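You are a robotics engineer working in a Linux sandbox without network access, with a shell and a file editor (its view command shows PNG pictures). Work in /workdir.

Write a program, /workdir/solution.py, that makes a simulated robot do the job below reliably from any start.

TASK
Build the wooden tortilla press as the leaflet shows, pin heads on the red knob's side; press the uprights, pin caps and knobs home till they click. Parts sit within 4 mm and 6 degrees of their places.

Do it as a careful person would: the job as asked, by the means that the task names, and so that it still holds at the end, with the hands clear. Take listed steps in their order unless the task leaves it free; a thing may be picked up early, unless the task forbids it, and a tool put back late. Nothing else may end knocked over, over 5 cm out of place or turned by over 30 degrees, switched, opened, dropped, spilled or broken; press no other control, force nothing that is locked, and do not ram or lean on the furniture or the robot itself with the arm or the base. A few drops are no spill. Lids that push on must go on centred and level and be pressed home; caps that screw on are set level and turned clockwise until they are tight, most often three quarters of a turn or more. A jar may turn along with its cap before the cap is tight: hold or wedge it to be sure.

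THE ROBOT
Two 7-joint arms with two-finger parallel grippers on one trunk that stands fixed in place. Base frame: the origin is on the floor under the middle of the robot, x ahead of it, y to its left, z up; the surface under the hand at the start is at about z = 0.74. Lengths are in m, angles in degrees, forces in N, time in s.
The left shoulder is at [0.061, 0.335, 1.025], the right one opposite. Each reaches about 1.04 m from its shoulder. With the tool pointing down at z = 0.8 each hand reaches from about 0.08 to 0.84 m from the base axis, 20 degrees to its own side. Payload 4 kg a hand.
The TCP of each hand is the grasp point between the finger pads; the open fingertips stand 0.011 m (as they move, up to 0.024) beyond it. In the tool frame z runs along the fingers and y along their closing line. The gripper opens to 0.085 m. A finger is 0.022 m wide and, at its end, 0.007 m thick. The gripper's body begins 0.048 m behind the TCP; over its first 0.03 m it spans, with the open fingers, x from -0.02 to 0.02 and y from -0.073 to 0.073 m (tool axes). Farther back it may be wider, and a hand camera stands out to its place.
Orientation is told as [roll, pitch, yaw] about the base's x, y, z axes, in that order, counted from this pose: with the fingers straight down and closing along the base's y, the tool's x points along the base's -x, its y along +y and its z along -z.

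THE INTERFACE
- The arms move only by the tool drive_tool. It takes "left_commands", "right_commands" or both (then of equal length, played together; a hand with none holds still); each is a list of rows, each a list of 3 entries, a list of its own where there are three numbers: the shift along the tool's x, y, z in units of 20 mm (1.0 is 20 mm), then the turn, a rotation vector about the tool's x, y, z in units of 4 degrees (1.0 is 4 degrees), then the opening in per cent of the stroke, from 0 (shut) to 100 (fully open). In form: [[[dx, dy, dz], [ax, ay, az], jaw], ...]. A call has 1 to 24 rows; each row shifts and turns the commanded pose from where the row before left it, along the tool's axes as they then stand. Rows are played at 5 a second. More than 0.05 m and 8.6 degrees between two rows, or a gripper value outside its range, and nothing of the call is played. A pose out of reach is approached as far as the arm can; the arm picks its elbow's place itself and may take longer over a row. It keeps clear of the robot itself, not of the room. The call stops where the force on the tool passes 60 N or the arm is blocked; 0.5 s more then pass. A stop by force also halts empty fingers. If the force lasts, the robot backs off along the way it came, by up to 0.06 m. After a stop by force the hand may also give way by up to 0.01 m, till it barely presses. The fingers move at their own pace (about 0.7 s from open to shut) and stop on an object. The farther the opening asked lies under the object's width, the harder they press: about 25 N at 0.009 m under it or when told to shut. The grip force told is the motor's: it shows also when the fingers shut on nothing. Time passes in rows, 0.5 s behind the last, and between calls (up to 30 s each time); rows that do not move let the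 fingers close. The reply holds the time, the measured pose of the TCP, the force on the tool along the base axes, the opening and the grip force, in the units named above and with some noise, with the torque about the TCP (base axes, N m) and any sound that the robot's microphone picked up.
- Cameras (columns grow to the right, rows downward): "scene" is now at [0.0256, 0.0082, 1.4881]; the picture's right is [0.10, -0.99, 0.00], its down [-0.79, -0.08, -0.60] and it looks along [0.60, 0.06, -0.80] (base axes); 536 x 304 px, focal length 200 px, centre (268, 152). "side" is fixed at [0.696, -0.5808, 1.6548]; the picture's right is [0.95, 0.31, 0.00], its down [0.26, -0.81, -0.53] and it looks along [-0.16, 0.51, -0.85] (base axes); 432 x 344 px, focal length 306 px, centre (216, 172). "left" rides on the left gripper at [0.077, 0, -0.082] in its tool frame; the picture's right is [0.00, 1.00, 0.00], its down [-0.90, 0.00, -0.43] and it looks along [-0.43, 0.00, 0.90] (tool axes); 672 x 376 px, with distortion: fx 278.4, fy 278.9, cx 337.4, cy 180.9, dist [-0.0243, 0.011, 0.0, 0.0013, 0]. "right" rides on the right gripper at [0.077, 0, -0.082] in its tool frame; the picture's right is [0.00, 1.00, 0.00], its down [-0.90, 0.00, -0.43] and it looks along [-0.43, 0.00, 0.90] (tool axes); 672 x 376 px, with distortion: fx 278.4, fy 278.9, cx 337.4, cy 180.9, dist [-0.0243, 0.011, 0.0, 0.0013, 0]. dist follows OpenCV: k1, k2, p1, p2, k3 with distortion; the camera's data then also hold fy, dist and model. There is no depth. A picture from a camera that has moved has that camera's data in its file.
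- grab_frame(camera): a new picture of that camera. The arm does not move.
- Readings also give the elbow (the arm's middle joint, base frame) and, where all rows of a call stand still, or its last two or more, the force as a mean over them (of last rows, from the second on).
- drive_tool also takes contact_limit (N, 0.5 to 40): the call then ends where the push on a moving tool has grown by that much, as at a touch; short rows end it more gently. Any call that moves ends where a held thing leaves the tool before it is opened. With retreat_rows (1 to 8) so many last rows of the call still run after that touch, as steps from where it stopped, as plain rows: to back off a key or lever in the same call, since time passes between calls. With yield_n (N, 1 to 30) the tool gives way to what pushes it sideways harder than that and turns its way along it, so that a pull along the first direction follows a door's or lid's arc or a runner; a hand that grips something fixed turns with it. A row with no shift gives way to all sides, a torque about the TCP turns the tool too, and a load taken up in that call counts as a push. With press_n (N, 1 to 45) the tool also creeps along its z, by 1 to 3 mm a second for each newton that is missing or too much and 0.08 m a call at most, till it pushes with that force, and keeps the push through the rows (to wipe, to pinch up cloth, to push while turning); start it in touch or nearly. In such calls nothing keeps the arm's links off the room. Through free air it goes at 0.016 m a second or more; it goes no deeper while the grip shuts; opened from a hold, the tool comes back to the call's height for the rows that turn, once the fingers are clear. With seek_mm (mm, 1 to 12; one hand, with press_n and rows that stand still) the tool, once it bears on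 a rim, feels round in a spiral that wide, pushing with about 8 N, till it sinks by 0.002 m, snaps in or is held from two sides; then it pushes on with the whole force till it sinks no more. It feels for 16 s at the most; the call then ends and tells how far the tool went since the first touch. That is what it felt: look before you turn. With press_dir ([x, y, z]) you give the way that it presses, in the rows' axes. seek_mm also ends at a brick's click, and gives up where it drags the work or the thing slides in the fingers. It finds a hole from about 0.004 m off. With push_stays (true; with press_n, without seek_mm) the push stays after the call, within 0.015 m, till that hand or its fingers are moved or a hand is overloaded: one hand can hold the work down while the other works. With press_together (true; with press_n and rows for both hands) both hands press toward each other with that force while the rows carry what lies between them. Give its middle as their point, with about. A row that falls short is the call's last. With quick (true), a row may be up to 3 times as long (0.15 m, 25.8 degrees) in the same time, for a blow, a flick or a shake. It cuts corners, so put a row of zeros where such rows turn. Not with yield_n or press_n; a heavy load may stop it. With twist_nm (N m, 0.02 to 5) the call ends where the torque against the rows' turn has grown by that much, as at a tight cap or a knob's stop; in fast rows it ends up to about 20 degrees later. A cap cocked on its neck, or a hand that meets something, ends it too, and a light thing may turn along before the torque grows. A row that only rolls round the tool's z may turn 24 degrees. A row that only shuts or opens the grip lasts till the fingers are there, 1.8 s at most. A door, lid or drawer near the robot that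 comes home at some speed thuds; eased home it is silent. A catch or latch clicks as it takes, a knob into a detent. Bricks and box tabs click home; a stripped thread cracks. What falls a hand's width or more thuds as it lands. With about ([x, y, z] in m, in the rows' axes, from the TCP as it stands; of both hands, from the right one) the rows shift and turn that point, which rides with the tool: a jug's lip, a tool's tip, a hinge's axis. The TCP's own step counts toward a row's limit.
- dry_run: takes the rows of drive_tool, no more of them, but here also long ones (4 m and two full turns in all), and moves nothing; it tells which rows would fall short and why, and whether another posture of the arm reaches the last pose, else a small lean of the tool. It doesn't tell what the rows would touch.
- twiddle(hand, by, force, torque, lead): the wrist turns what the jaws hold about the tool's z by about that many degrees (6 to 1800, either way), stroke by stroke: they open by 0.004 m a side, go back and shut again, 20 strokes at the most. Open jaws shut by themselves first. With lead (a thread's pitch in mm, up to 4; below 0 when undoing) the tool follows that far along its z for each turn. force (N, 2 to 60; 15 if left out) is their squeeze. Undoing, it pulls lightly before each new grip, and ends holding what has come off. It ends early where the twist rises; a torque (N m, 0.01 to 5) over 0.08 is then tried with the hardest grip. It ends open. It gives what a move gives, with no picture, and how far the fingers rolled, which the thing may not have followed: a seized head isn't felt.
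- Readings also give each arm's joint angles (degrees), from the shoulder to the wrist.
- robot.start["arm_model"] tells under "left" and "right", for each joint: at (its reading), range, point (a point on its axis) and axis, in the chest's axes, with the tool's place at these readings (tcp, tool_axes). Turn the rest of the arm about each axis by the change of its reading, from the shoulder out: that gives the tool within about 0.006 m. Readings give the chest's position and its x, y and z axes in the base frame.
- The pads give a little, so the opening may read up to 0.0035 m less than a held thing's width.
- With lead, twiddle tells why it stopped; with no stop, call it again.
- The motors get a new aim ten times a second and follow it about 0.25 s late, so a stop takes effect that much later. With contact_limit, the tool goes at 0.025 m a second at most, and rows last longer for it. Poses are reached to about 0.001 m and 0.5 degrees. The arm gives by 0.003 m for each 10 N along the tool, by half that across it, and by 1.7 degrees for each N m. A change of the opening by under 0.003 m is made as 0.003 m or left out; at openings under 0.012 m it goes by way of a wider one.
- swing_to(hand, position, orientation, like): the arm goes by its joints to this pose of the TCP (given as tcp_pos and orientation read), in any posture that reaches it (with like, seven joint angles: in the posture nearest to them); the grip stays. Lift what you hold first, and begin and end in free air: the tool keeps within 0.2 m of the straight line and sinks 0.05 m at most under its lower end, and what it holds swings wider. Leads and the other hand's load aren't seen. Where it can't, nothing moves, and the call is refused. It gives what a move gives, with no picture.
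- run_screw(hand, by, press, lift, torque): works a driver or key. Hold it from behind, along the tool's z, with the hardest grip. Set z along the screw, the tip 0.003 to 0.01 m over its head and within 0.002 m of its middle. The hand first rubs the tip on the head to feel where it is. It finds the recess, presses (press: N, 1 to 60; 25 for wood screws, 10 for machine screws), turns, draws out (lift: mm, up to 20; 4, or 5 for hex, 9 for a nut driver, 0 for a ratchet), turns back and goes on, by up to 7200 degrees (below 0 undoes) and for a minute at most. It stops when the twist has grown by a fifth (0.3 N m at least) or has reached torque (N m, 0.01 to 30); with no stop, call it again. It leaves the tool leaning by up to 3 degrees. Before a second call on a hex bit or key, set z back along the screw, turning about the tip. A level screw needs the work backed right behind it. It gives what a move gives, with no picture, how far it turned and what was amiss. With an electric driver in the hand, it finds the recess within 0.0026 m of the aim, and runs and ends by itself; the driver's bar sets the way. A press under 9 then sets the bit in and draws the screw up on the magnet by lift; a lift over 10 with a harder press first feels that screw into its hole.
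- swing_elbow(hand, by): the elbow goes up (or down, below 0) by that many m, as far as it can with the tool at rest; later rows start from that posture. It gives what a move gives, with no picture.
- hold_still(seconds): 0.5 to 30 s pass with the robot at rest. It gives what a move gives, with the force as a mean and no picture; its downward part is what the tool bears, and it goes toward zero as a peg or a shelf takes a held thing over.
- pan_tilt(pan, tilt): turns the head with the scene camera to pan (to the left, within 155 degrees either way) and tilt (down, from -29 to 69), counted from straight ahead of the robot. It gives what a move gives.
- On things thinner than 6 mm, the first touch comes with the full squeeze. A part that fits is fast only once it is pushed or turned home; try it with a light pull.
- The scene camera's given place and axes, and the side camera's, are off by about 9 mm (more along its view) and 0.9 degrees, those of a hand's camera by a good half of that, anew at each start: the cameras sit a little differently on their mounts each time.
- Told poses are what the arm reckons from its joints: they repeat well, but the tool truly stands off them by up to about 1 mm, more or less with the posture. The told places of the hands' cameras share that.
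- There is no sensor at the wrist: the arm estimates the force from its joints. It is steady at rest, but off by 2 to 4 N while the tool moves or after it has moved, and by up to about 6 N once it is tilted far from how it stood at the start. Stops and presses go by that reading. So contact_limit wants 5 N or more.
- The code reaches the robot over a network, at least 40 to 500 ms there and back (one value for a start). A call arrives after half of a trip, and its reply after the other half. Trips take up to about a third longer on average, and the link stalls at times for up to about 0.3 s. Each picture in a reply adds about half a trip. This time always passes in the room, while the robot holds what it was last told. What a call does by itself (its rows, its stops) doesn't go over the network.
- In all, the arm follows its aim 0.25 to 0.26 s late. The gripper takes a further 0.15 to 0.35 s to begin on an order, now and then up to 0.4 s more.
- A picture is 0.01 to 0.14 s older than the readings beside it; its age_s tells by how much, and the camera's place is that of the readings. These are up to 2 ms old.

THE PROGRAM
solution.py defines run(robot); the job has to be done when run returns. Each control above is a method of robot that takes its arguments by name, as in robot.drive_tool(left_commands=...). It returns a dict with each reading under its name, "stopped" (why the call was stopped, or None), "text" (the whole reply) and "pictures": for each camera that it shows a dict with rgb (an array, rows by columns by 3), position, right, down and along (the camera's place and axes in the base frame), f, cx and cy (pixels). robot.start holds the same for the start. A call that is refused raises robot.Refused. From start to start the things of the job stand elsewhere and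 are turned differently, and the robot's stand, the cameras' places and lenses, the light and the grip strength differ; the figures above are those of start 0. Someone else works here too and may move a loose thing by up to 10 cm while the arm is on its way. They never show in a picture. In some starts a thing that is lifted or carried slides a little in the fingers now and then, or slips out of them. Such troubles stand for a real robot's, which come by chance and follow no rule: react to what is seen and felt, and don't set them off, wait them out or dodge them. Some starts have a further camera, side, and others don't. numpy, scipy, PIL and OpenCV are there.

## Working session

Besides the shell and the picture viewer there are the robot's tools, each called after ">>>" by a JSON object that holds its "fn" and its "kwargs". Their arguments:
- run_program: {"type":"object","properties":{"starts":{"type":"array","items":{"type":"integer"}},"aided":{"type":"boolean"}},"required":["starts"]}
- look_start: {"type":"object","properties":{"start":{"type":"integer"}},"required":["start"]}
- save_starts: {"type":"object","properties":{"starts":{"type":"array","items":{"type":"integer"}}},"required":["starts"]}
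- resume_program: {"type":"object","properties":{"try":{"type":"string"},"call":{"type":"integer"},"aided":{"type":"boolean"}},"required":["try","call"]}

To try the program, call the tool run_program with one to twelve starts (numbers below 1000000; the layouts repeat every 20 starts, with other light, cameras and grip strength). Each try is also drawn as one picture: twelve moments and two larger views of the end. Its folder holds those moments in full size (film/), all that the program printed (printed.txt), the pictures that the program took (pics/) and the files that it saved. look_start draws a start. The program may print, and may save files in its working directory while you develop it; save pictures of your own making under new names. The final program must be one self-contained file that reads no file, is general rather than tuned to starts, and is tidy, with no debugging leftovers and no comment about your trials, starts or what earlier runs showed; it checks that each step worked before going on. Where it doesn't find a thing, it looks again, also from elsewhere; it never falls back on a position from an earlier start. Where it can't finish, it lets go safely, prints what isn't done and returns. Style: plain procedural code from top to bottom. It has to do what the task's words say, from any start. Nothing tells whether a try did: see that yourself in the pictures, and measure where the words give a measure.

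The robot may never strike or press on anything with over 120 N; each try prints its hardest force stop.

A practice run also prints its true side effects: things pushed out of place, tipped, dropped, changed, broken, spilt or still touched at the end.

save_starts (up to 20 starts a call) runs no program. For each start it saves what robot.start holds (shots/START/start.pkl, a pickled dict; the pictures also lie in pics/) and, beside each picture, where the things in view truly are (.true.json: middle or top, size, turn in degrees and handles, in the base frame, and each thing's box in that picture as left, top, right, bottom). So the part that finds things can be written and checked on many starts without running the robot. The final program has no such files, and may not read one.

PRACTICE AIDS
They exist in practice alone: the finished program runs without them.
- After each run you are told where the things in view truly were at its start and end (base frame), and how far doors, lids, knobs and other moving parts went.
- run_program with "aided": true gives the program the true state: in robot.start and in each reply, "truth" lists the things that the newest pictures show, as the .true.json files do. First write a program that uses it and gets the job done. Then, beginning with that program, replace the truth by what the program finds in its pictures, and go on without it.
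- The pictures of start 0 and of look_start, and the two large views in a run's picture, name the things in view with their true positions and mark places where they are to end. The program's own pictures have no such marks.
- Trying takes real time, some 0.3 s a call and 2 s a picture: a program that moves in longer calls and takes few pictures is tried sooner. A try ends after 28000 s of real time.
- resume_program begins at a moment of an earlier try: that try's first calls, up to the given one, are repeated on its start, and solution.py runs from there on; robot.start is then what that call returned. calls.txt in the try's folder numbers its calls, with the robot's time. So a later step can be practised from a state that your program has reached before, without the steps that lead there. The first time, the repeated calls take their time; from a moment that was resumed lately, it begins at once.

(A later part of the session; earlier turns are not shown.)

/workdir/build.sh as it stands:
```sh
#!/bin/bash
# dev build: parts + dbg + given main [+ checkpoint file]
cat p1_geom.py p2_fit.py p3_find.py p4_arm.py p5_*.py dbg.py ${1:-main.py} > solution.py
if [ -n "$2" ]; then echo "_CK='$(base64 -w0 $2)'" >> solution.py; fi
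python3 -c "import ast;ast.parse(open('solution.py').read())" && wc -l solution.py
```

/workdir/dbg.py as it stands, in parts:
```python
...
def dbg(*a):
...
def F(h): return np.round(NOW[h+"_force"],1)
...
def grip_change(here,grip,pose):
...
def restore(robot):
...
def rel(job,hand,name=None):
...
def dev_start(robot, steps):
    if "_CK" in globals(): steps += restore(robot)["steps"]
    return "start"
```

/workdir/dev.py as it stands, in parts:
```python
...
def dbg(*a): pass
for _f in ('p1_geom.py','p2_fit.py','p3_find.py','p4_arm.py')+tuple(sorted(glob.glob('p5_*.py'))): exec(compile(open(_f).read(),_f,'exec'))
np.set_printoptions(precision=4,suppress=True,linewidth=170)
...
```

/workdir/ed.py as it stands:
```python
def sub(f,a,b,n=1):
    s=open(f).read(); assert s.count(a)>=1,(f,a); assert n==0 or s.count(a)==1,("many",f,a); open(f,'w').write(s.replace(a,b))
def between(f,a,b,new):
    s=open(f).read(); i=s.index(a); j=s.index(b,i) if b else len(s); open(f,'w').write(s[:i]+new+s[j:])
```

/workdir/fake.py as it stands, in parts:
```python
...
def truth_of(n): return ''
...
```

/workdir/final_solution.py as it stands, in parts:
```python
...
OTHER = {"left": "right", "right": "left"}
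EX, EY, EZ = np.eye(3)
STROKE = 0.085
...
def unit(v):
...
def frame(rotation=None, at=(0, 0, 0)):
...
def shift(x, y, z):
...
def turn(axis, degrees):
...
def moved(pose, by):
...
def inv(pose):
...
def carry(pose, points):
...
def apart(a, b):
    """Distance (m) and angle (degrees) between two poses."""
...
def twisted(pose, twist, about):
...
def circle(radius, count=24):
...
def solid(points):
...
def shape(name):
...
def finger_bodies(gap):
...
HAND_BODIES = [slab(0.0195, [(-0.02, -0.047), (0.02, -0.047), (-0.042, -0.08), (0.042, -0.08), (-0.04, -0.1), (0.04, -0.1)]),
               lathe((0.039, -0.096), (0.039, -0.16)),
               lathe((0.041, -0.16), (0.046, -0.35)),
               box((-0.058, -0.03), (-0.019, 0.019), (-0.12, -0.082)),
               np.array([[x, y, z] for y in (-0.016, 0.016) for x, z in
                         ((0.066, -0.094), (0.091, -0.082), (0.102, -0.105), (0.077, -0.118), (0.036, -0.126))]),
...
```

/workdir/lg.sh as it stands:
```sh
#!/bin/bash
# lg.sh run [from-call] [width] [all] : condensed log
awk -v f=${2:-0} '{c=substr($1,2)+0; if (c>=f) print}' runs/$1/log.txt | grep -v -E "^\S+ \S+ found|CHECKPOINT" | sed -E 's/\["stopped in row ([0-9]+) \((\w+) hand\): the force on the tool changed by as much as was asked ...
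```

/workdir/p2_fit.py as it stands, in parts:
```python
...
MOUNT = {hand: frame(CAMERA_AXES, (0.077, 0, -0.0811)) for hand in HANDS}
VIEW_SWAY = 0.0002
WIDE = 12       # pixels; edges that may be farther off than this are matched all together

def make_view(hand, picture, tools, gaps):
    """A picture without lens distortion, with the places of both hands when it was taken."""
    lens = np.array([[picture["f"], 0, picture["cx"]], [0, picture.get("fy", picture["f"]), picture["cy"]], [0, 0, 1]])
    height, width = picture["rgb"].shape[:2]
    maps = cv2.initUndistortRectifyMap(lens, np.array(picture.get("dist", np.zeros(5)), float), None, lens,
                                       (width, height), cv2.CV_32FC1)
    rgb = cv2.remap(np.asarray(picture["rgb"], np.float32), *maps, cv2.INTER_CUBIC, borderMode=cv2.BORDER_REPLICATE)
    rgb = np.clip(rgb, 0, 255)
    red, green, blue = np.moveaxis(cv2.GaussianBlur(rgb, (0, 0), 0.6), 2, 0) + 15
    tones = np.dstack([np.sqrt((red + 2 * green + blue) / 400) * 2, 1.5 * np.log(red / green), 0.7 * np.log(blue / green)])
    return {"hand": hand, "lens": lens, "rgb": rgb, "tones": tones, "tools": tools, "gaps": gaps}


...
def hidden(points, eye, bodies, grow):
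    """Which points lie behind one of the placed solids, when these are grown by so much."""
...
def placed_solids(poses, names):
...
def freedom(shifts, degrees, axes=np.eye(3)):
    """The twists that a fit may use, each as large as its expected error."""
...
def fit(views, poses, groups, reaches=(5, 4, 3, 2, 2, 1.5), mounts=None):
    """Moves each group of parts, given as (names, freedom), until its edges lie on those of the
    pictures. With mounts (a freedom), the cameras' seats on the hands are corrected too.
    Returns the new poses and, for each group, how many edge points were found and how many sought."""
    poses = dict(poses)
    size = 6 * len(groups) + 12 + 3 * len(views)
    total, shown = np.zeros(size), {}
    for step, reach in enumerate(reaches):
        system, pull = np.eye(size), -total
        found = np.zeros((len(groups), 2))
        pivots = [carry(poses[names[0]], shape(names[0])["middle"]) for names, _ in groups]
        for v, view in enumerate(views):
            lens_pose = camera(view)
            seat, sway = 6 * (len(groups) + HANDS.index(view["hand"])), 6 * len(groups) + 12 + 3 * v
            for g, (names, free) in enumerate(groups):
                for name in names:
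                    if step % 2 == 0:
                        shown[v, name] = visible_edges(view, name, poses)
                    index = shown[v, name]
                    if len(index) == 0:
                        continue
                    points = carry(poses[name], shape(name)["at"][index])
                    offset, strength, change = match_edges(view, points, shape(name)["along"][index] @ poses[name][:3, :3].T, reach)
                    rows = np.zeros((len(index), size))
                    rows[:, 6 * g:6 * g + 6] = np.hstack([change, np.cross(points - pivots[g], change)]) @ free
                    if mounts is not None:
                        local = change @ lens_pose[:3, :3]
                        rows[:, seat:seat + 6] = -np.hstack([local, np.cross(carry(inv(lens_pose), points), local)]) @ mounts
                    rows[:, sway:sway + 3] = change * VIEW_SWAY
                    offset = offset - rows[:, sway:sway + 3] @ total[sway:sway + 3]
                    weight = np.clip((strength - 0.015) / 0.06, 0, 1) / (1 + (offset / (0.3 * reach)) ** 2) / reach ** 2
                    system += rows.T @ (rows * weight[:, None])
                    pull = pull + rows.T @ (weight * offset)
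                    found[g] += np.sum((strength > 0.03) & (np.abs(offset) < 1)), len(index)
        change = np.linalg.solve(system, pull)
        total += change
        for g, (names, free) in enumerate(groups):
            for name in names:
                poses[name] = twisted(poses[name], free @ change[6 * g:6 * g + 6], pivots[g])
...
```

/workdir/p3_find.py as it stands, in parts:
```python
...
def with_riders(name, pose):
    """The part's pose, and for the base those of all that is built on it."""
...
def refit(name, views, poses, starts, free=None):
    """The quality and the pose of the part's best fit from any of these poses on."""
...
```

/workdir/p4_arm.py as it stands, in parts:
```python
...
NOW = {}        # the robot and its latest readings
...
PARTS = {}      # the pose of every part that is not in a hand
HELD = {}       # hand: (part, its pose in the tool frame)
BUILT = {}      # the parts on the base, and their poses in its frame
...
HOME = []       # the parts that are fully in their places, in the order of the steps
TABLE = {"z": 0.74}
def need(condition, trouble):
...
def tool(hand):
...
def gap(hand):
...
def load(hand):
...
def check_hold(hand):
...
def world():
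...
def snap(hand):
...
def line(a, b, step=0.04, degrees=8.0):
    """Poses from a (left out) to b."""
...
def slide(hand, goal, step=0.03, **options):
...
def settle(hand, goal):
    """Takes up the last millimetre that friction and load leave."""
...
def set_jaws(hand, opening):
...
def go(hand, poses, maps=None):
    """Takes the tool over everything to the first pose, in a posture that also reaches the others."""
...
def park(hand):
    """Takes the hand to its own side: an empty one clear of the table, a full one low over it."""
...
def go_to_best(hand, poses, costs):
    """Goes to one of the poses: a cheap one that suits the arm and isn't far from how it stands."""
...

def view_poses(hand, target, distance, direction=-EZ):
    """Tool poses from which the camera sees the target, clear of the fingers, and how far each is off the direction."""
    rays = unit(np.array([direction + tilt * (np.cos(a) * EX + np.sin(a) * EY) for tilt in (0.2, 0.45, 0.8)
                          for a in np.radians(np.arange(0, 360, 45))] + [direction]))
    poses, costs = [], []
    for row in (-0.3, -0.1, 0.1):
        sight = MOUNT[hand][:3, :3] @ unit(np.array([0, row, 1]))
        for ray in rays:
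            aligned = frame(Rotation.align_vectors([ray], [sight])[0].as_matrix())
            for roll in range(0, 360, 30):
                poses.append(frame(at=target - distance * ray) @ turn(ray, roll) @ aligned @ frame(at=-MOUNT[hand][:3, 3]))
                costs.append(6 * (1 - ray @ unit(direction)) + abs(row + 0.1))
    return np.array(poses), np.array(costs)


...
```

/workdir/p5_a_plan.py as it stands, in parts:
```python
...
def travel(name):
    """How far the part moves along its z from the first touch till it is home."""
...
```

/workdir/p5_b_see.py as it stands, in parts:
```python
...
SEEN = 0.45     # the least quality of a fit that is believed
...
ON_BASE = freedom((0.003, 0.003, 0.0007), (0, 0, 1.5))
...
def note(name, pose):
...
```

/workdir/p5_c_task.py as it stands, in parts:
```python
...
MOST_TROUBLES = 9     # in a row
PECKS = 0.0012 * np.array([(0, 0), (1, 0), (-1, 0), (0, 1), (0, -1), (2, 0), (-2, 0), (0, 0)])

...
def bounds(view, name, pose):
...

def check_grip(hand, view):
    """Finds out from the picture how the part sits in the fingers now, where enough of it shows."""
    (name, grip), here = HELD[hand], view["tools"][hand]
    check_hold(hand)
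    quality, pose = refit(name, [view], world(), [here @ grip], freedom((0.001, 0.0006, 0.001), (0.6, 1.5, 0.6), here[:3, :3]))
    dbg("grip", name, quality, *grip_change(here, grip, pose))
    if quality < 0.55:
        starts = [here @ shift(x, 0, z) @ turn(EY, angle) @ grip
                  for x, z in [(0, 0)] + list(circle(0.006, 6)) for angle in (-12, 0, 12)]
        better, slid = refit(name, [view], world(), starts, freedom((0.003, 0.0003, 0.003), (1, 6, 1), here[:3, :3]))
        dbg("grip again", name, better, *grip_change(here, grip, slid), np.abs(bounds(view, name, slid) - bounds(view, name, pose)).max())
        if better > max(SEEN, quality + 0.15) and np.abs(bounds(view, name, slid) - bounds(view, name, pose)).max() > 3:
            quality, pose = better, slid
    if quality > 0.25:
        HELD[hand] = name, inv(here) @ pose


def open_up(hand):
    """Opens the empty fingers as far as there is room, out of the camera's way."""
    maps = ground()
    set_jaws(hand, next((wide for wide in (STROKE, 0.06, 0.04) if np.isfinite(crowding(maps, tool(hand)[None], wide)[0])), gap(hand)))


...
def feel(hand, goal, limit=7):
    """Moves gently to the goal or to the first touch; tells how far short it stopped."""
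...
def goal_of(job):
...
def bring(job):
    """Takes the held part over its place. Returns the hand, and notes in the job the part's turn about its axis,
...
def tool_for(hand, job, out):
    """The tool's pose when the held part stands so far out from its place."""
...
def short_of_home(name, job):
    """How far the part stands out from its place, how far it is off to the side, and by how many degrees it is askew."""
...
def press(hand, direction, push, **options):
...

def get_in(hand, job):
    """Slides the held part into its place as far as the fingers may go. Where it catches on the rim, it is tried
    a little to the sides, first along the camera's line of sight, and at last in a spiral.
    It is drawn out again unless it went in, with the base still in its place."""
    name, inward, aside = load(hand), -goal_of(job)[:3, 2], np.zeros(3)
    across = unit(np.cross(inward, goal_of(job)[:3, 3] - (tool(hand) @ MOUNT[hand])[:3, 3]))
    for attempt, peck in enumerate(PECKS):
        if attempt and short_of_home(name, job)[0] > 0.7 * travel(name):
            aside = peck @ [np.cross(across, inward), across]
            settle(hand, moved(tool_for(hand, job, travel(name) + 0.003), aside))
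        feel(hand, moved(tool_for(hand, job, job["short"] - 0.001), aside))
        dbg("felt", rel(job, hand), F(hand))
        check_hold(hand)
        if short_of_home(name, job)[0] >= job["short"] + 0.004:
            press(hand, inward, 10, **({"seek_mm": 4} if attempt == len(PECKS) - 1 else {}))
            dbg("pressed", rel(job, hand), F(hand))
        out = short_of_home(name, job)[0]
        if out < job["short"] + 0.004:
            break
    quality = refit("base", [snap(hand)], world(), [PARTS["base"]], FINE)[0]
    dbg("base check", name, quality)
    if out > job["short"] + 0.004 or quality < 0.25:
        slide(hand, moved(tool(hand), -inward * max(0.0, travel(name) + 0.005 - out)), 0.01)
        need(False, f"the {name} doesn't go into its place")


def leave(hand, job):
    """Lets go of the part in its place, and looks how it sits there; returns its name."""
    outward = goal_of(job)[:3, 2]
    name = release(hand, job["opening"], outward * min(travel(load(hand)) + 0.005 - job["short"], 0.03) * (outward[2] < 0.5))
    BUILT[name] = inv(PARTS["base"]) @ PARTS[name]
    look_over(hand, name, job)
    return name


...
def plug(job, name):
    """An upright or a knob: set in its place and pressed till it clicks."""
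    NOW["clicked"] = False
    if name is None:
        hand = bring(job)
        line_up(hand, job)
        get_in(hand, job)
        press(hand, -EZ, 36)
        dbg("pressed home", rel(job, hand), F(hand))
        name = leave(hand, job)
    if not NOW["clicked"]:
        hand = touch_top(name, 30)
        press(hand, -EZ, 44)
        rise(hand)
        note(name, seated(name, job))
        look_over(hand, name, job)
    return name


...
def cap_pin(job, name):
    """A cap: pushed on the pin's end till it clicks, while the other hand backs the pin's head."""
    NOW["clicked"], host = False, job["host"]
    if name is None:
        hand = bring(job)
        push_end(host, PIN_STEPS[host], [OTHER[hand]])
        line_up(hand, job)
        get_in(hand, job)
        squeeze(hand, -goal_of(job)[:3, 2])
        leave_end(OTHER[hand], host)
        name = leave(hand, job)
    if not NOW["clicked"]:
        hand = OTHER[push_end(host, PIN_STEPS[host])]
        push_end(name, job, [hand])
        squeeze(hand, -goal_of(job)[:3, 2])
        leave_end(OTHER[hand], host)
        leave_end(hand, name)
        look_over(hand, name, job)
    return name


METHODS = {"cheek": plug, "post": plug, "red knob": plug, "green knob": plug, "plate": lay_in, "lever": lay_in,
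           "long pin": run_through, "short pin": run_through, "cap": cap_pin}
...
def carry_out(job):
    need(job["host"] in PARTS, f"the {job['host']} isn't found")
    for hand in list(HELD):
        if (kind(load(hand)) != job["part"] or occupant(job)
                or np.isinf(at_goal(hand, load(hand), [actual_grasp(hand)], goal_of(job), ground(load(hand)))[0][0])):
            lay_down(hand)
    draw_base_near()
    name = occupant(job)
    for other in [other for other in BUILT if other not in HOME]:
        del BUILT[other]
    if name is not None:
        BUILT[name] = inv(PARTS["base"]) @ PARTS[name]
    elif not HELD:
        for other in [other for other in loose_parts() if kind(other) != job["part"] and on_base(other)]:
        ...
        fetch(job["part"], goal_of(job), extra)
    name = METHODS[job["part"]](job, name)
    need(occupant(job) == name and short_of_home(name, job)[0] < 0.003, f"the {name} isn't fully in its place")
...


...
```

```bash
cd /workdir; cat > e.py <<'E'
from ed import *
f='p2_fit.py'
sub(f,"VIEW_SWAY = 0.0002\n","")
sub(f,'''"tools": tools, "gaps": gaps}''','''"tools": tools, "gaps": gaps,
            "sway": freedom((0.0002,) * 3, (0, 0, 0))}''')
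sub(f,"size = 6 * len(groups) + 12 + 3 * len(views)","size = 6 * (len(groups) + 2 + len(views))")
sub(f,"6 * len(groups) + 12 + 3 * v\n","6 * (len(groups) + 2 + v)\n            swayed = twisted(np.eye(4), view[\"sway\"] @ total[sway:sway + 6], pivots[0])\n")
sub(f,'''points = carry(poses[name], shape(name)["at"][index])
                    offset,''','''points = carry(swayed @ poses[name], shape(name)["at"][index])
                    offset,''')
sub(f,'''                    rows[:, sway:sway + 3] = change * VIEW_SWAY
                    offset = offset - rows[:, sway:sway + 3] @ total[sway:sway + 3]
''','''                    rows[:, sway:sway + 6] = np.hstack([change, np.cross(points - pivots[0], change)]) @ view["sway"]
''')
sub(f,'''    pictures. With mounts (a freedom), the cameras' seats on the hands are corrected too.
''','''    pictures, each of which may be off by its sway. With mounts (a freedom), the cameras' seats are corrected too.
''')
f='p4_arm.py'
between(f,"def view_poses(",None,'''def view_poses(hand, target, distance, rays, prices):
    """Tool poses from which the camera sees the target along one of the rays, clear of the fingers, and their costs."""
    poses, costs = [], []
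    for row in (-0.3, -0.1, 0.1):
        sight = MOUNT[hand][:3, :3] @ unit(np.array([0, row, 1]))
        for ray, price in zip(rays, prices):
            aligned = frame(Rotation.align_vectors([ray], [sight])[0].as_matrix())
            for roll in range(0, 360, 30):
                poses.append(frame(at=target - distance * ray) @ turn(ray, roll) @ aligned @ frame(at=-MOUNT[hand][:3, 3]))
                costs.append(price + abs(row + 0.1))
    return np.array(poses), np.array(costs)


def look(hand, target, distance, direction):
    """A picture of the target from about that distance and direction, or None if the arm can't get there."""
    rays = unit(direction + np.vstack([np.column_stack([circle(tilt, 8), np.zeros(8)]) for tilt in (0.2, 0.45, 0.8)] + [np.zeros(3)]))
    if not go_to_best(hand, *view_poses(hand, target, distance, rays, 6 * (1 - rays @ direction))):
        return None
    return snap(hand)


def look_across(hand):
    """A picture of the held part by the other hand's camera, from across this one's line of sight;
    None if the other hand is at work or can't get there."""
    other, distance = OTHER[hand], 0.21
    if tool(other)[2, 3] < TABLE["z"] + 0.16:
        return None
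    points = carry(tool(hand) @ HELD[hand][1], shape(load(hand))["at"])
    target = points.mean(0)
    in_the_way = placed_solids(PARTS, PARTS) + [(tool(hand), solid(body)) for body in finger_bodies(gap(hand)) + HAND_BODIES]
    rays = unit(np.array([(x, y, -slope) for x, y in circle(1, 12) for slope in (0.4, 0.8, 1.4)]))
    prices = (3 * np.abs(rays @ unit(target - (tool(hand) @ MOUNT[hand])[:3, 3]))
              + [4 * hidden(points, target - distance * ray, in_the_way, 0.001).mean() for ray in rays])
    set_jaws(other, STROKE)
    view = snap(other) if go_to_best(other, *view_poses(other, target, distance, rays, prices)) else None
    park(other)
    return view
''')
f='p5_c_task.py'
between(f,"def check_grip(","def open_up(",'''def grip_freedom(hand, shifts=0.001, degrees=1.5):
    """A held part slides between the pads, and turns about their closing line."""
    return freedom((shifts, 0.0005, shifts), (0.6, degrees, 0.6), tool(hand)[:3, :3])


def slid_pose(hand, views):
    """The quality and the pose of the held part's best fit, however it may have slid in the fingers."""
    (name, grip), here = HELD[hand], views[0]["tools"][hand]
    starts = [here @ shift(x, 0, z) @ turn(EY, angle) @ grip for x, z in [(0, 0), *circle(0.006, 6)] for angle in (-12, 0, 12)]
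    return refit(name, views, world(), starts, grip_freedom(hand, 0.003, 6))


def check_grip(hand, view):
    """Finds out from the picture how the part sits in the fingers now. Where it seems to have slid,
    the other hand's camera is asked too."""
    (name, grip), here = HELD[hand], view["tools"][hand]
    check_hold(hand)
    quality, pose = refit(name, [view], world(), [here @ grip], grip_freedom(hand))
    dbg("grip", name, quality, *grip_change(here, grip, pose))
    better, slid = slid_pose(hand, [view]) if quality < 0.6 else (quality, pose)
    if better > max(SEEN, quality + 0.08) and np.abs(bounds(view, name, slid) - bounds(view, name, pose)).max() > 3:
        dbg("grip again", name, better, *grip_change(here, grip, slid))
        across = look_across(hand)
        if across:
            quality, pose = slid_pose(hand, [view, across])
            dbg("grip across", name, quality, *grip_change(here, grip, pose), across["id"])
        elif better > quality + 0.25:
            quality, pose = better, slid
    if quality > 0.25:
        HELD[hand] = name, inv(here) @ pose


''')
between(f,"def get_in(","def leave(",'''def line_up_across(hand, job):
    """Corrects how the held part stands to its place, by a picture of both from each of the hands."""
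    name, host, view = load(hand), job["host"], snap(hand)
    across = look_across(hand)
    if across:
        quality, pose = slid_pose(hand, [view, across])
        across["sway"] = freedom((0.002,) * 3, (0.3,) * 3)
        groups = [([name], grip_freedom(hand)), (list(with_riders(host, PARTS[host])), ON_BASE)]
        poses, found = fit([view, across], {**world(), name: pose}, groups, (6, 5, 4, 3, 2, 2, 1.5, 1.5))
        dbg("across", name, quality, found.ravel(), *grip_change(tool(hand), HELD[hand][1], poses[name]), (np.array(apart(PARTS[host], poses[host])) * (1000, 1)).round(1), across["id"])
        if (found[:, 0] > 0.35 * found[:, 1]).all():
            HELD[hand] = name, inv(view["tools"][hand]) @ poses[name]
            note(host, poses[host])
        dbg("now", rel(job, hand), truth_of(host), truth_of(name))


def is_in(hand, job):
    """Whether the held part is as far in its place as the fingers may take it. One that has clicked is home."""
    if NOW["clicked"]:
        HELD[hand] = load(hand), inv(tool(hand)) @ goal_of(job) @ job["spin"]
    return short_of_home(load(hand), job)[0] < job["short"] + 0.004


def on_rim(hand, job):
    return short_of_home(load(hand), job)[0] > 0.7 * travel(load(hand))


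def follow_base(hand, shifts=()):
    """How well a new picture shows the base where it was, or moved by one of the shifts; there it is noted."""
    quality, pose = refit("base", [snap(hand)], world(), [moved(PARTS["base"], by) for by in (0 * EZ, *shifts)], ON_BASE)
    if len(shifts) and quality > SEEN:
        note("base", pose)
    return quality


def comes_out(hand, job, quality):
    """Draws the held part out of its place again. If the base no longer shows with about that quality where
    it was, it has come along: then the part sits fast, and is put back."""
    start, outward = tool(hand), goal_of(job)[:3, 2]
    way = max(travel(load(hand)) - short_of_home(load(hand), job)[0], 0) + 0.012
    slide(hand, moved(start, 0.012 * outward), 0.005)
    free = quality < 0.35 or follow_base(hand) > 0.5 * quality
    slide(hand, moved(start, way * outward * free), 0.01)
    return free


def get_in(hand, job):
    """Slides the held part into its place as far as the fingers may go. Where it catches, the other hand's camera
    has a look; then it is tried a little to the sides, first along the line of sight, and at last in a spiral.
    It is drawn out again unless it went in."""
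    name, inward, aside = load(hand), -goal_of(job)[:3, 2], np.zeros(3)
    across = unit(np.cross(inward, goal_of(job)[:3, 3] - (tool(hand) @ MOUNT[hand])[:3, 3]))
    for attempt, peck in enumerate(PECKS):
        if attempt == 1:
            slide(hand, moved(tool(hand), -0.005 * inward * on_rim(hand, job)), rest=2)
            line_up_across(hand, job)
        if attempt and on_rim(hand, job):
            aside = peck @ [np.cross(across, inward), across]
            settle(hand, moved(tool_for(hand, job, travel(name) + 0.003), aside))
        feel(hand, moved(tool_for(hand, job, job["short"] - 0.001), aside))
        dbg("felt", rel(job, hand), F(hand))
        check_hold(hand)
        if not is_in(hand, job) and (attempt or not on_rim(hand, job)):
            press(hand, inward, 10, **({"seek_mm": 4} if attempt == len(PECKS) - 1 else {}))
            dbg("pressed", rel(job, hand), F(hand))
        if is_in(hand, job):
            break
    quality = follow_base(hand)
    dbg("base check", name, quality)
    if quality < 0.3:
        quality = follow_base(hand, [*np.column_stack([circle(0.009, 6), np.zeros(6)]), *np.outer((0.015, 0.03), inward * (1, 1, 0))])
        dbg("base followed", quality, truth_of("base"))
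    went_in = is_in(hand, job) and (NOW["clicked"] or quality > 0.25 and short_of_home(name, job)[1] < 0.005)
    need(went_in or not comes_out(hand, job, quality), f"the {name} doesn't go into its place")


''')
sub(f,"PECKS = 0.0012 * np.array([(0, 0), (1, 0),","PECKS = 0.0012 * np.array([(0, 0), (0, 0), (1, 0),")
sub(f,'''    NOW["clicked"] = False
    if name is None:''','''    if name is None:''')
sub(f,'''    NOW["clicked"], host = False, job["host"]
    if name is None:
        hand = bring(job)
''','''    host = job["host"]
    if name is None:
        hand = bring(job)
        sight(hand)
''')
sub(f,'''    name = METHODS[job["part"]](job, name)''','''    NOW["clicked"] = False
    name = METHODS[job["part"]](job, name)''')
E
python3 e.py; ls runs/026_start37/ck* runs/026_start39/ck* runs/025_start35/ck* runs/025_start34/ck* | tr '\n' ' '; grep STEP runs/026_start37/log.txt runs/026_start39/log.txt  runs/025_start34/log.txt | cut -c1-80 | grep -E "post|knob"
```

```text
runs/025_start34/ck0069.pkl runs/025_start34/ck0122.pkl runs/025_start34/ck0177.pkl runs/025_start34/ck0217.pkl runs/025_start34/ck0276.pkl runs/025_start34/ck0335.pkl runs/025_start34/ck0435.pkl runs/025_start34/ck0550.pkl runs/025_start34/ck0590.pkl runs/025_start34/ck0632.pkl runs/025_start34/ck0703.pkl runs/025_start34/ck0744.pkl runs/025_start34/ck0800.pkl runs/025_start34/ck0857.pkl runs/025_start35/ck0068.pkl runs/025_start35/ck0106.pkl runs/025_start35/ck0175.pkl runs/025_start35/ck0213.pkl runs/025_start35/ck0271.pkl runs/025_start35/ck0343.pkl runs/025_start35/ck0359.pkl runs/025_start35/ck0416.pkl runs/025_start35/ck0473.pkl runs/025_start35/ck0521.pkl runs/025_start35/ck0545.pkl runs/025_start35/ck0613.pkl runs/025_start35/ck0699.pkl runs/025_start35/ck0759.pkl runs/025_start35/ck0798.pkl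 runs/025_start35/ck0843.pkl runs/025_start35/ck0854.pkl runs/025_start35/ck0891.pkl runs/025_start35/ck0903.pkl runs/025_start35/ck0958.pkl runs/025_start35/ck1011.pkl runs/026_start37/ck0069.pkl runs/026_start37/ck0160.pkl runs/026_start37/ck0199.pkl runs/026_start37/ck0239.pkl runs/026_start37/ck0293.pkl runs/026_start37/ck0351.pkl runs/026_start37/ck0398.pkl runs/026_start37/ck0485.pkl runs/026_start37/ck0559.pkl runs/026_start37/ck0636.pkl runs/026_start37/ck0717.pkl runs/026_start37/ck0759.pkl runs/026_start37/ck0809.pkl runs/026_start37/ck0864.pkl runs/026_start39/ck0069.pkl runs/026_start39/ck0148.pkl runs/026_start39/ck0206.pkl runs/026_start39/ck0248.pkl runs/026_start39/ck0304.pkl runs/026_start39/ck0360.pkl runs/026_start39/ck0416.pkl runs/026_start39/ck0456.pkl runs/026_start39/ck0610.pkl runs/026_start39/ck0654.pkl runs/026_start39/ck0723.pkl runs/026_start39/ck0763.pkl runs/026_start39/ck0817.pkl runs/026_start39/ck0875.pkl runs/026_start37/log.txt:[351 527s/64] STEP 5 red knob
runs/026_start37/log.txt:[398 599s/67] STEP 6 post
runs/026_start37/log.txt:[485 732s/79] STEP 6 post
runs/026_start37/log.txt:[559 859s/89] STEP 6 post
runs/026_start37/log.txt:[636 968s/97] STEP 7 post
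runs/026_start37/log.txt:[864 1294s/122] STEP 11 green knob
runs/026_start39/log.txt:[360 550s/64] STEP 5 red knob
runs/026_start39/log.txt:[416 638s/72] STEP 5 red knob
runs/026_start39/log.txt:[456 694s/76] STEP 6 post
runs/026_start39/log.txt:[610 955s/95] STEP 6 post
runs/026_start39/log.txt:[654 1032s/101] STEP 7 post
runs/026_start39/log.txt:[875 1354s/125] STEP 11 green knob
runs/025_start34/log.txt:[335 508s/97] STEP 5 red knob
runs/025_start34/log.txt:[435 649s/106] STEP 5 red knob
runs/025_start34/log.txt:[550 808s/122] STEP 5 red knob
runs/025_start34/log.txt:[590 858s/127] STEP 6 post
runs/025_start34/log.txt:[632 918s/136] STEP 7 post
runs/025_start34/log.txt:[857 1248s/161] STEP 11 green knob
```

```bash
cd /workdir; cat > mkck.py <<'E'
"""mkck.py run viewid : checkpoint at that picture"""
import sys,glob,pickle
run,i=sys.argv[1],int(sys.argv[2])
v=pickle.load(open(glob.glob('runs/%s/v%03d_*.pkl'%(run,i))[0],'rb'))
f=[f for f in sorted(glob.glob('runs/%s/ck*.pkl'%run)) if int(f[-8:-4])<=v['call']][-1]
d=pickle.load(open(f,'rb'))
d.update(PARTS=v['parts'],HELD=v['held'],BUILT=v['built'],calls=v['call'],n=i+1)
d['NOW']={k:x for k,x in v['r'].items() if k.endswith((" jaw"," grasp"," origin"))}
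pickle.dump(d,open('ck.pkl','wb')); print(f,v['call'])
E
python3 - <<'E'
from ed import *
sub('dbg.py','''steps += restore(robot)["steps"]
''','''steps += restore(robot)["steps"]
    if "_MORE" in globals(): del steps[len(HOME) + _MORE:]
''')
E
printf 'MOST_TROUBLES = 3\n_MORE = 2\n' > main2.py
python3 mkck.py 026_start37 61; ./build.sh main2.py ck.pkl
```

```text
runs/026_start37/ck0398.pkl 418
2522 solution.py
```

>>> {"fn": "resume_program", "kwargs": {"try": "026_start37", "call": 418, "aided": true}}

```text
start 37: the program ran to its end; ended at 834 s after 139 calls; force stops 0; side effects: none; picture: runs/027_start37/film.png
truly, at the start (base frame, m): tortilla press base middle [0.678, 0.16, 0.756], turned 89.0 degrees; long pin middle [0.622, -0.192, 0.802], turned -93.0 degrees; short pin middle [0.619, -0.249, 0.79], turned -93.0 degrees; press plate middle [0.565, 0.462, 0.769], turned -99.0 degrees; press lever middle [0.619, 0.314, 0.765], turned -91.0 degrees; hinge cheek middle [0.711, 0.0, 0.749], turned -70.0 degrees; hinge cheek middle [0.757, 0.011, 0.749], turned -161.0 degrees; lever post middle [0.761, -0.091, 0.749], turned 90.0 degrees; lever post middle [0.694, -0.253, 0.798], turned -93.0 degrees; pin cap middle [0.625, -0.137, 0.776], turned -93.0 degrees; pin cap middle [0.628, -0.08, 0.776], turned -93.0 degrees; small red knob middle [0.561, -0.106, 0.782], turned -93.0 degrees; large green knob middle [0.556, -0.211, 0.786], turned -93.0 degrees; parts board middle [0.621, 0.419, 0.743], turned -91.0 degrees; socket block middle [0.628, -0.165, 0.754], turned -93.0 degrees
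truly, at the end (base frame, m): tortilla press base middle [0.607, 0.159, 0.756], turned 88.0 degrees; long pin middle [0.497, 0.164, 0.791], turned -2.0 degrees; short pin middle [0.619, -0.249, 0.79], turned -93.0 degrees; press plate middle [0.587, 0.158, 0.795], turned 88.0 degrees; press lever middle [0.619, 0.314, 0.765], turned -91.0 degrees; hinge cheek middle [0.496, 0.128, 0.782], turned -91.0 degrees; hinge cheek middle [0.498, 0.196, 0.782], turned -92.0 degrees; lever post middle [0.716, 0.134, 0.802], turned -91.0 degrees; lever post middle [0.717, 0.178, 0.802], turned -92.0 degrees; pin cap middle [0.625, -0.136, 0.776], turned -93.0 degrees; pin cap middle [0.495, 0.11, 0.791], turned 179.0 degrees; small red knob middle [0.667, 0.213, 0.807], turned -64.0 degrees; large green knob middle [0.556, -0.211, 0.786], turned -93.0 degrees
The press is built.
```

```bash
cd /workdir; ./lg.sh 027_start37 0 230 1 | grep -v -E "contact_limit| shut | swing_to" | head -60
```

```text
[418 628s/1] start
[418 628s/1] STEP 6 post
[418 628s/2] bring post 1 0.0844 0.026 44
[422 631s/2] grip post 1 0.8248 [-0. 0.2 0. ] [0.1 -0.2 -0.1]
[422 631s/2] confirm base 0.6395 [0.3 0.1]
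[422 631s/2] sight 62 base err [0.6 0.5 -0.4] tilt 0/0 post 1 err [2.1 0.1 -0.2] tilt 0/1
[430 640s/2] grip post 1 0.758 [-0.3 0. 0.2] [0. -0.1 -0. ]
[430 640s/2] sight 63 post 1 err [2.3 -0.1 -0.2] tilt 0/1
[430 640s/2] confirm base 0.4539 [0.2 0.1]
[432 642s/2] felt [-0.1 -0.2 17.7] [-0.1 -0. ] [1. -0.1 -0.1]
[444 662s/4] across post 1 0.8364 [188. 218. 522. 726.] [0.6 -0.2 -0.9] [-0.1 1. 0.2] [0.2 0. ] 65
[444 662s/4] now [-0. 2.2 22.7] [-0.4 -1.2] base err [0.5 0.8 -0.2] tilt 0/0 post 1 err [0.4 0.1 -0.5] tilt 1/2
[446 666s/4] felt [-0.4 -0.5 1.5] [-0. 0.5] [0.5 -1.4 2.3]
[448 667s/4] base check post 1 0.494
[449 669s/4] {'press_n': 36} ['heard: snap']
[449 669s/4] pressed home [-1.8 -6.1 -2. ] [-0. 2.7] [-9.8 5.3 34.1]
[454 675s/4] confirm base 0.4732 [3.5 0.4]
[454 675s/4] sight 67 base err [-0.6 -0. 0.1] tilt 0/0 
[454 675s/5] confirm post 1 0.8594 [2.3 0.1]
[454 675s/5] sits post 1 [0. -2.3 -0.2] [0.1 -0. ] post 1 err [2.3 -0.1 -0.1] tilt 0/0
[454 675s/5] STEP 7 post
[454 675s/5] drag post 2 [0. 0.07 0. ]
[456 680s/6] poke post 2 left 45 0.3463
[459 682s/6] confirm post 2 0.7768 [0.7 0.5]
[459 682s/6] sight 68 post 2 err [-0. -0.6 -0.1] tilt 90/90 
[468 696s/6] confirm post 2 0.8834 [3. 1.]
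[468 696s/8] take post 2 left cost 3.3043 lean 130 40 open 0.05 True
[473 705s/8] confirm post 2 0.768 [0.7 0.1]
[473 705s/8] sight 70 post 2 err [0.3 -0.1 -0.3] tilt 90/90 
[484 719s/8] grip post 2 0.647 [0.7 0.2 0.5] [0. 0.3 0.1]
[484 719s/8] sight 71 post 2 err [0.1 0.2 0.3] tilt 89/90
[490 733s/9] grip post 2 0.6834 [-0.1 -0. 0.5] [0.1 -0.2 -0.1]
[495 739s/9] confirm post 2 0.8166 [0.3 0.2]
[495 739s/9] sight 73 post 2 err [0.1 -0.2 -0.1] tilt 89/90 
[495 739s/10] take post 2 right cost 1.1416 lean 45 45 open 0.05 False
[503 755s/10] confirm post 2 0.7634 [3.1 0.3]
[503 755s/10] sight 74 post 2 err [2. 2.2 0.1] tilt 89/90 
[514 768s/10] grip post 2 0.6331 [-1.1 0.3 -0.8] [0.1 0.1 0.1]
[514 768s/10] sight 75 post 2 err [2.7 1.5 1.3] tilt 90/90
[514 768s/10] bring post 2 0.2322 0.044 45
[519 777s/11] grip post 2 0.577 [0.4 0.1 -0.1] [0.1 -0.5 0.1]
[519 777s/11] confirm base 0.75 [1.1 0. ]
[519 777s/11] sight 76 base err [0.4 -0.4 0.1] tilt 0/0 post 2 err [0.2 -0.9 -2.4] tilt 0/0
[527 786s/11] grip post 2 0.7043 [0.1 0.2 -0.1] [-0. -0.1 0.2]
[527 786s/11] sight 77 post 2 err [0.3 -0.1 -1.7] tilt 0/1
[527 786s/12] confirm base 0.6717 [0.2 0.1]
[531 791s/12] felt [0.3 -0. 14.8] [-0.3 -0.1] [0.8 -1.2 -1.8]
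[542 810s/13] across post 2 0.82 [192. 223. 523. 792.] [0.9 -0.1 -1.9] [-0.6 0.3 -0. ] [0.4 0.1] 79
[542 810s/13] now [0.4 -0.4 22.4] [-0.6 0.3] base err [0.9 -0.4 -0.2] tilt 0/0 post 2 err [0.5 -1.3 0.2] tilt 0/1
[545 816s/13] felt [-0.2 0.2 1.7] [-0. 0.] [0.8 -1.1 0.4]
[547 817s/13] base check post 2 0.6359
[548 819s/13] {'press_n': 36} ['heard: snap']
[548 819s/13] pressed home [1.6 0.1 -1.4] [-1.5 0.1] [-10.8 -8.3 31.1]
[553 826s/14] confirm base 0.7025 [0.2 0. ]
[553 826s/14] sight 81 base err [0.8 -0.6 -0.1] tilt 0/0 
[553 826s/14] confirm post 2 0.8387 [1.6 0.1]
[553 826s/14] sits post 2 [-0.3 -0.1 1.6] [-0. -0.] post 2 err [1.2 -0.8 1.4] tilt 0/0
```

```bash
cd /workdir; printf 'MOST_TROUBLES = 3\n_MORE = 1\n' > main2.py; python3 mkck.py 026_start34 69; ./build.sh main2.py ck.pkl
```

```text
runs/026_start34/ck0420.pkl 443
2522 solution.py
```

>>> {"fn": "resume_program", "kwargs": {"try": "026_start34", "call": 443, "aided": true}}

```text
start 34: the program ran to its end; ended at 690 s after 34 calls; force stops 0; side effects: none; picture: runs/028_start34/film.png
truly, at the start (base frame, m): tortilla press base middle [0.457, -0.085, 0.756], turned -106.0 degrees; long pin middle [0.47, -0.388, 0.802], turned -90.0 degrees; short pin middle [0.47, -0.445, 0.79], turned -90.0 degrees; press plate middle [0.488, 0.231, 0.769], turned -92.0 degrees; press lever middle [0.482, 0.091, 0.765], turned -92.0 degrees; hinge cheek middle [0.61, -0.362, 0.749], turned -55.0 degrees; hinge cheek middle [0.607, -0.423, 0.749], turned -129.0 degrees; lever post middle [0.618, -0.278, 0.749], turned -53.0 degrees; lever post middle [0.545, -0.445, 0.798], turned -90.0 degrees; pin cap middle [0.47, -0.332, 0.776], turned -90.0 degrees; pin cap middle [0.47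, -0.275, 0.776], turned -90.0 degrees; small red knob middle [0.405, -0.305, 0.782], turned -90.0 degrees; large green knob middle [0.405, -0.41, 0.786], turned -90.0 degrees; socket block middle [0.475, -0.36, 0.754], turned -90.0 degrees; parts board middle [0.487, 0.196, 0.743], turned -92.0 degrees
truly, at the end (base frame, m): tortilla press base middle [0.46, -0.072, 0.756], turned -102.0 degrees; long pin middle [0.567, -0.096, 0.791], turned 168.0 degrees; short pin middle [0.47, -0.445, 0.79], turned -90.0 degrees; press plate middle [0.48, -0.075, 0.795], turned -102.0 degrees; press lever middle [0.482, 0.091, 0.765], turned -92.0 degrees; hinge cheek middle [0.56, -0.129, 0.782], turned -102.0 degrees; hinge cheek middle [0.575, -0.062, 0.782], turned -102.0 degrees; lever post middle [0.618, -0.278, 0.749], turned -53.0 degrees; lever post middle [0.357, -0.027, 0.802], turned 78.0 degrees; pin cap middle [0.47, -0.332, 0.776], turned -90.0 degrees; pin cap middle [0.579, -0.044, 0.792], turned -11.0 degrees; small red knob middle [0.392, -0.116, 0.807], turned -87.0 degrees; large green knob middle [0.405, -0.41, 0.786], turned -90.0 degrees; mill spindle middle [0.595, 0.498, 0.838], turned -90.0 degrees; socket block middle [0.475, -0.36, 0.754], turned -90.0 degrees; crank washer middle [0.595, 0.548, 0.778], turned -90.0 degrees
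The press is built.
```

```bash
cd /workdir; ./lg.sh 028_start34 0 230 1 | grep -v -E "contact_limit| shut | swing_to" | head -40
```

```text
[443 643s/2] start
[443 643s/2] STEP 6 post
[443 643s/2] bring post 1 0.0631 0.026 0
[447 646s/2] grip post 1 0.4999 [0. 0. -0.] [0.1 0.2 -0. ]
[447 646s/3] grip again post 1 0.7069 [2.2 0.3 5.2] [0.3 -1. 0.1]
[454 659s/5] grip across post 1 0.8016 [1.2 0.1 6. ] [0.1 0.2 0.2] 71
[454 659s/5] confirm base 0.6959 [0.8 0.1]
[454 659s/5] sight 70 base err [0.3 0.5 -0.4] tilt 0/0 post 1 err [-0.3 0.4 0.7] tilt 0/1
[462 668s/5] grip post 1 0.6458 [0.1 -0. -0.2] [0. -0.2 -0. ]
[462 668s/5] sight 72 post 1 err [0.2 -0.3 0.3] tilt 0/1
[462 668s/5] confirm base 0.7072 [0.3 0. ]
[466 674s/5] felt [-0. -0.3 2.1] [0.1 -0.1] [-2.3 1.2 -0.4]
[468 675s/6] base check post 1 0.6443
[469 677s/6] {'press_n': 36} ['heard: snap']
[469 677s/6] pressed home [-0. 1.3 -11.7] [0.2 -0.3] [-4.5 -2.6 26.5]
[474 684s/6] confirm base 0.728 [0.5 0.1]
[474 684s/6] sight 74 base err [0.7 0.5 -0.5] tilt 0/0 
[474 684s/6] confirm post 1 0.7735 [0.4 0.5]
[474 684s/6] sits post 1 [-0. 0.2 0.4] [0.2 -0.3] post 1 err [0.6 -0.5 -0.1] tilt 0/0
```

```bash
cd /workdir; cat > main3.py <<'E'
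MOST_TROUBLES = 3
_MORE = 1
def look_across(hand): return None
def slid_pose(hand, views): return 0, None
def is_in(hand, job): return short_of_home(load(hand), job)[0] < job["short"] + 0.004 - 0.003
PECKS = PECKS[:3]
_act1 = act
def act(control, **a):
    r = _act1(control, **a); NOW["clicked"] = False
    return r
_fb = follow_base
def follow_base(*a):
    q = _fb(*a); dbg("follow", q, truth_of("base")); return q
E
./build.sh main3.py ck.pkl
```

```text
2533 solution.py
```

>>> {"fn": "resume_program", "kwargs": {"try": "026_start34", "call": 443, "aided": true}}

```text
start 34: the program ran to its end; ended at 778 s after 89 calls; force stops 0; side effects: press block tipped; press block on the floor; press long pin cap on the floor; press short pin on the floor; press palm knob on the floor; picture: runs/029_start34/film.png
truly, at the start (base frame, m): tortilla press base middle [0.457, -0.085, 0.756], turned -106.0 degrees; long pin middle [0.47, -0.388, 0.802], turned -90.0 degrees; short pin middle [0.47, -0.445, 0.79], turned -90.0 degrees; press plate middle [0.488, 0.231, 0.769], turned -92.0 degrees; press lever middle [0.482, 0.091, 0.765], turned -92.0 degrees; hinge cheek middle [0.61, -0.362, 0.749], turned -55.0 degrees; hinge cheek middle [0.607, -0.423, 0.749], turned -129.0 degrees; lever post middle [0.618, -0.278, 0.749], turned -53.0 degrees; lever post middle [0.545, -0.445, 0.798], turned -90.0 degrees; pin cap middle [0.47, -0.332, 0.776], turned -90.0 degrees; pin cap middle [0.47, -0.275, 0.776], turned -90.0 degrees; small red knob middle [0.405, -0.305, 0.782], turned -90.0 degrees; large green knob middle [0.405, -0.41, 0.786], turned -90.0 degrees; socket block middle [0.475, -0.36, 0.754], turned -90.0 degrees; parts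 board middle [0.487, 0.196, 0.743], turned -92.0 degrees
truly, at the end (base frame, m): tortilla press base middle [0.435, -0.425, 0.756], turned 91.0 degrees; long pin middle [0.324, -0.426, 0.792], turned 1.0 degrees; short pin middle [0.244, -0.739, 0.008], turned -103.0 degrees; press plate middle [0.414, -0.426, 0.795], turned 91.0 degrees; press lever middle [0.482, 0.091, 0.765], turned -92.0 degrees; hinge cheek middle [0.324, -0.393, 0.782], turned 91.0 degrees; hinge cheek middle [0.326, -0.461, 0.782], turned 91.0 degrees; lever post middle [0.701, -0.364, 0.749], turned 32.0 degrees; lever post middle [0.545, -0.445, 0.802], turned -89.0 degrees; pin cap middle [0.328, -0.801, 0.009], turned -177.0 degrees; pin cap middle [0.325, -0.48, 0.792], turned 1.0 degrees; small red knob middle [0.491, -0.367, 0.807], turned 107.0 degrees; large green knob middle [0.137, -0.821, 0.021], turned -134.0 degrees; mill spindle middle [0.595, 0.498, 0.838], turned -90.0 degrees; crank washer middle [0.595, 0.548, 0.778], turned -90.0 degrees; wing nut middle [0.575, 0.65, 0.749], turned 10.0 degrees
Trouble: the post 1 doesn't go into its place
Trouble: the base isn't found
Trouble: the base isn't found
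Trouble: the base isn't found
Not done: post
```

```bash
cd /workdir; ./lg.sh 029_start34 0 200 1 | grep -v -E "contact_limit| shut | swing_to" | head -50
```

```text
[443 643s/1] start
[443 643s/1] STEP 6 post
[443 643s/1] bring post 1 0.0631 0.026 0
[447 646s/1] grip post 1 0.5548 [-0. 0. -0.1] [0.2 0. -0. ]
[447 646s/2] confirm base 0.6743 [1. 0.2]
[447 646s/2] sight 70 base err [0.5 0.3 -0.4] tilt 0/0 post 1 err [1. -0.5 6.2] tilt 0/0
[453 652s/2] grip post 1 0.6451 [0.1 0.1 0.3] [0.1 0.9 0. ]
[453 652s/2] sight 71 post 1 err [0.3 -0.1 6.1] tilt 0/0
[453 652s/2] confirm base 0.6934 [0.2 0. ]
[457 658s/2] felt [-0.1 0.4 7.8] [0.4 -0. ] [0.2 1.2 1. ]
[458 660s/2] pressed [-0.1 0.5 7.6] [0.2 -0. ] [-1.3 0.6 8.6]
[462 663s/2] felt [0.1 0.1 6.7] [0.1 0.1] [-1.7 -0.6 -0.8]
[463 665s/2] pressed [-0. 0.1 6.7] [0.1 0.1] [-4.8 -2.5 10.9]
[464 666s/2] felt [-0. 0.2 6.7] [0.1 -0. ] [-1.5 -1.1 0.7]
[465 683s/2] {'press_n': 10, 'seek_mm': 4} ['the right tool went since the first touch: [0.0006, -0.0012, -0.0006]']
[465 683s/2] pressed [0.6 1.5 5.9] [0.4 -0.5] [0.8 0.8 7.6]
[467 684s/2] follow 0.7104 base err [-0.5 0.4 -0.3] tilt 0/0
[467 684s/2] base check post 1 0.7104
[470 686s/3] follow 0.5517 base err [2.5 1.4 -2.3] tilt 0/1
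[471 688s/3] TROUBLE the post 1 doesn't go into its place
[490 713s/4] confirm base 0.0 [0.6 0.1]
[490 713s/8] confirm base 0.1797 [304.7 94.4]
[490 713s/8] TROUBLE the base isn't found
[504 729s/9] confirm base 0.0 [0.3 0.2]
[504 729s/14] confirm base 0.1913 [309.9 93.8]
[504 729s/14] TROUBLE the base isn't found
[517 745s/14] confirm base 0.0 [0.5 0.1]
[517 745s/18] confirm base 0.1455 [438.4 48.7]
[517 745s/18] TROUBLE the base isn't found
[521 758s/18] {} ['heard: thud, thud, thud']
[523 759s/19] grip post 1 0.6125 [-0.6 -0.1 0.2] [0. 0.5 -0.1]
[528 764s/19] confirm post 1 0.738 [1.1 0.5]
[528 764s/19] sight 85 post 1 err [-1.4 0.2 -4. ] tilt 0/0 
```

```bash
cd /workdir; cat > e.py <<'E'
from ed import *
f='p5_c_task.py'
between(f,'''    way = max(travel(load(hand)) - short''','''def get_in(''','''    first = 0.015 * (1 + outward[2])
    way = max(travel(load(hand)) + 0.01 - short_of_home(load(hand), job)[0], first)
    slide(hand, moved(start, first * outward), 0.005)
    free = quality < 0.35 or follow_base(hand) > 0.6 * quality
    slide(hand, moved(start, way * outward * free), 0.01)
    return free


''')
E
python3 e.py; ./build.sh main3.py ck.pkl
```

```text
2534 solution.py
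```

>>> {"fn": "resume_program", "kwargs": {"try": "026_start34", "call": 443, "aided": true}}

```text
start 34: the program ran to its end; ended at 720 s after 51 calls; force stops 0; side effects: none; picture: runs/030_start34/film.png
truly, at the start (base frame, m): tortilla press base middle [0.457, -0.085, 0.756], turned -106.0 degrees; long pin middle [0.47, -0.388, 0.802], turned -90.0 degrees; short pin middle [0.47, -0.445, 0.79], turned -90.0 degrees; press plate middle [0.488, 0.231, 0.769], turned -92.0 degrees; press lever middle [0.482, 0.091, 0.765], turned -92.0 degrees; hinge cheek middle [0.61, -0.362, 0.749], turned -55.0 degrees; hinge cheek middle [0.607, -0.423, 0.749], turned -129.0 degrees; lever post middle [0.618, -0.278, 0.749], turned -53.0 degrees; lever post middle [0.545, -0.445, 0.798], turned -90.0 degrees; pin cap middle [0.47, -0.332, 0.776], turned -90.0 degrees; pin cap middle [0.47, -0.275, 0.776], turned -90.0 degrees; small red knob middle [0.405, -0.305, 0.782], turned -90.0 degrees; large green knob middle [0.405, -0.41, 0.786], turned -90.0 degrees; socket block middle [0.475, -0.36, 0.754], turned -90.0 degrees; parts board middle [0.487, 0.196, 0.743], turned -92.0 degrees
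truly, at the end (base frame, m): tortilla press base middle [0.461, -0.073, 0.756], turned -103.0 degrees; long pin middle [0.568, -0.098, 0.791], turned 167.0 degrees; short pin middle [0.47, -0.445, 0.79], turned -90.0 degrees; press plate middle [0.481, -0.077, 0.795], turned -103.0 degrees; press lever middle [0.482, 0.091, 0.765], turned -92.0 degrees; hinge cheek middle [0.56, -0.13, 0.782], turned -103.0 degrees; hinge cheek middle [0.575, -0.064, 0.782], turned -102.0 degrees; lever post middle [0.618, -0.278, 0.749], turned -53.0 degrees; lever post middle [0.358, -0.027, 0.802], turned 77.0 degrees; pin cap middle [0.47, -0.332, 0.776], turned -90.0 degrees; pin cap middle [0.58, -0.046, 0.791], turned -13.0 degrees; small red knob middle [0.392, -0.116, 0.807], turned -87.0 degrees; large green knob middle [0.405, -0.41, 0.786], turned -90.0 degrees; mill spindle middle [0.595, 0.498, 0.838], turned -90.0 degrees; socket block middle [0.475, -0.36, 0.754], turned -90.0 degrees; crank washer middle [0.595, 0.548, 0.778], turned -90.0 degrees
The press is built.
```

```bash
cd /workdir; ./lg.sh 030_start34 464 200 1 | grep -v -E "contact_limit| shut | swing_to" | head -50
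```

```text
[464 665s/2] felt [-0.1 -0. 6.6] [0.1 -0.1] [-1.3 0.9 -1.3]
[465 667s/2] pressed [-0.1 -0. 6.6] [0.1 -0. ] [-4.9 -1.4 11.1]
[466 668s/2] felt [-0.2 -0. 6.6] [0.2 -0.1] [-0.9 -0.2 0.3]
[467 685s/2] {'press_n': 10, 'seek_mm': 4} ['the right tool went since the first touch: [0.0012, -0.0004, -0.0007]']
[467 685s/2] pressed [-0. 1.9 6. ] [0.4 -0.7] [1.9 3.1 5.4]
[469 686s/2] follow 0.6781 base err [-0.4 0.3 -0.2] tilt 0/0
[469 686s/2] base check post 1 0.6781
[472 689s/2] follow 0.2817 base err [8.6 0.3 -12.2] tilt 0/5
[474 693s/2] pressed home [-0.4 3.1 2.6] [0.3 -1.5] [-9.2 -5.4 24.7]
[479 700s/3] confirm base 0.731 [1.3 0.3]
[479 700s/3] sight 75 base err [0.3 0.5 -0.9] tilt 0/0 
[479 700s/3] confirm post 1 0.7724 [1.9 0.4]
[479 700s/3] sits post 1 [0.1 0.2 0.7] [0.1 -0.1] post 1 err [0.6 -0.8 -0.2] tilt 0/0
[481 702s/3] poke post 1 right 0 0.0562
[484 704s/4] confirm base 0.7629 [0.4 0.2]
[484 704s/4] sight 76 base err [-0.1 0.7 -0.7] tilt 0/0 
[492 715s/4] confirm base 0.728 [0.4 0. ]
[492 715s/4] sight 77 base err [0.2 0.8 -0.4] tilt 0/0 
[492 715s/4] confirm post 1 0.8406 [0.4 0.2]
[492 715s/4] sits post 1 [0.1 0.2 0.2] [0.2 -0. ] post 1 err [0.7 -0.2 -0.1] tilt 0/0
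```

```bash
cd /workdir; python3 mkck.py 025_start34 53; ./build.sh main2.py ck.pkl
```

```text
runs/025_start34/ck0335.pkl 359
2523 solution.py
```

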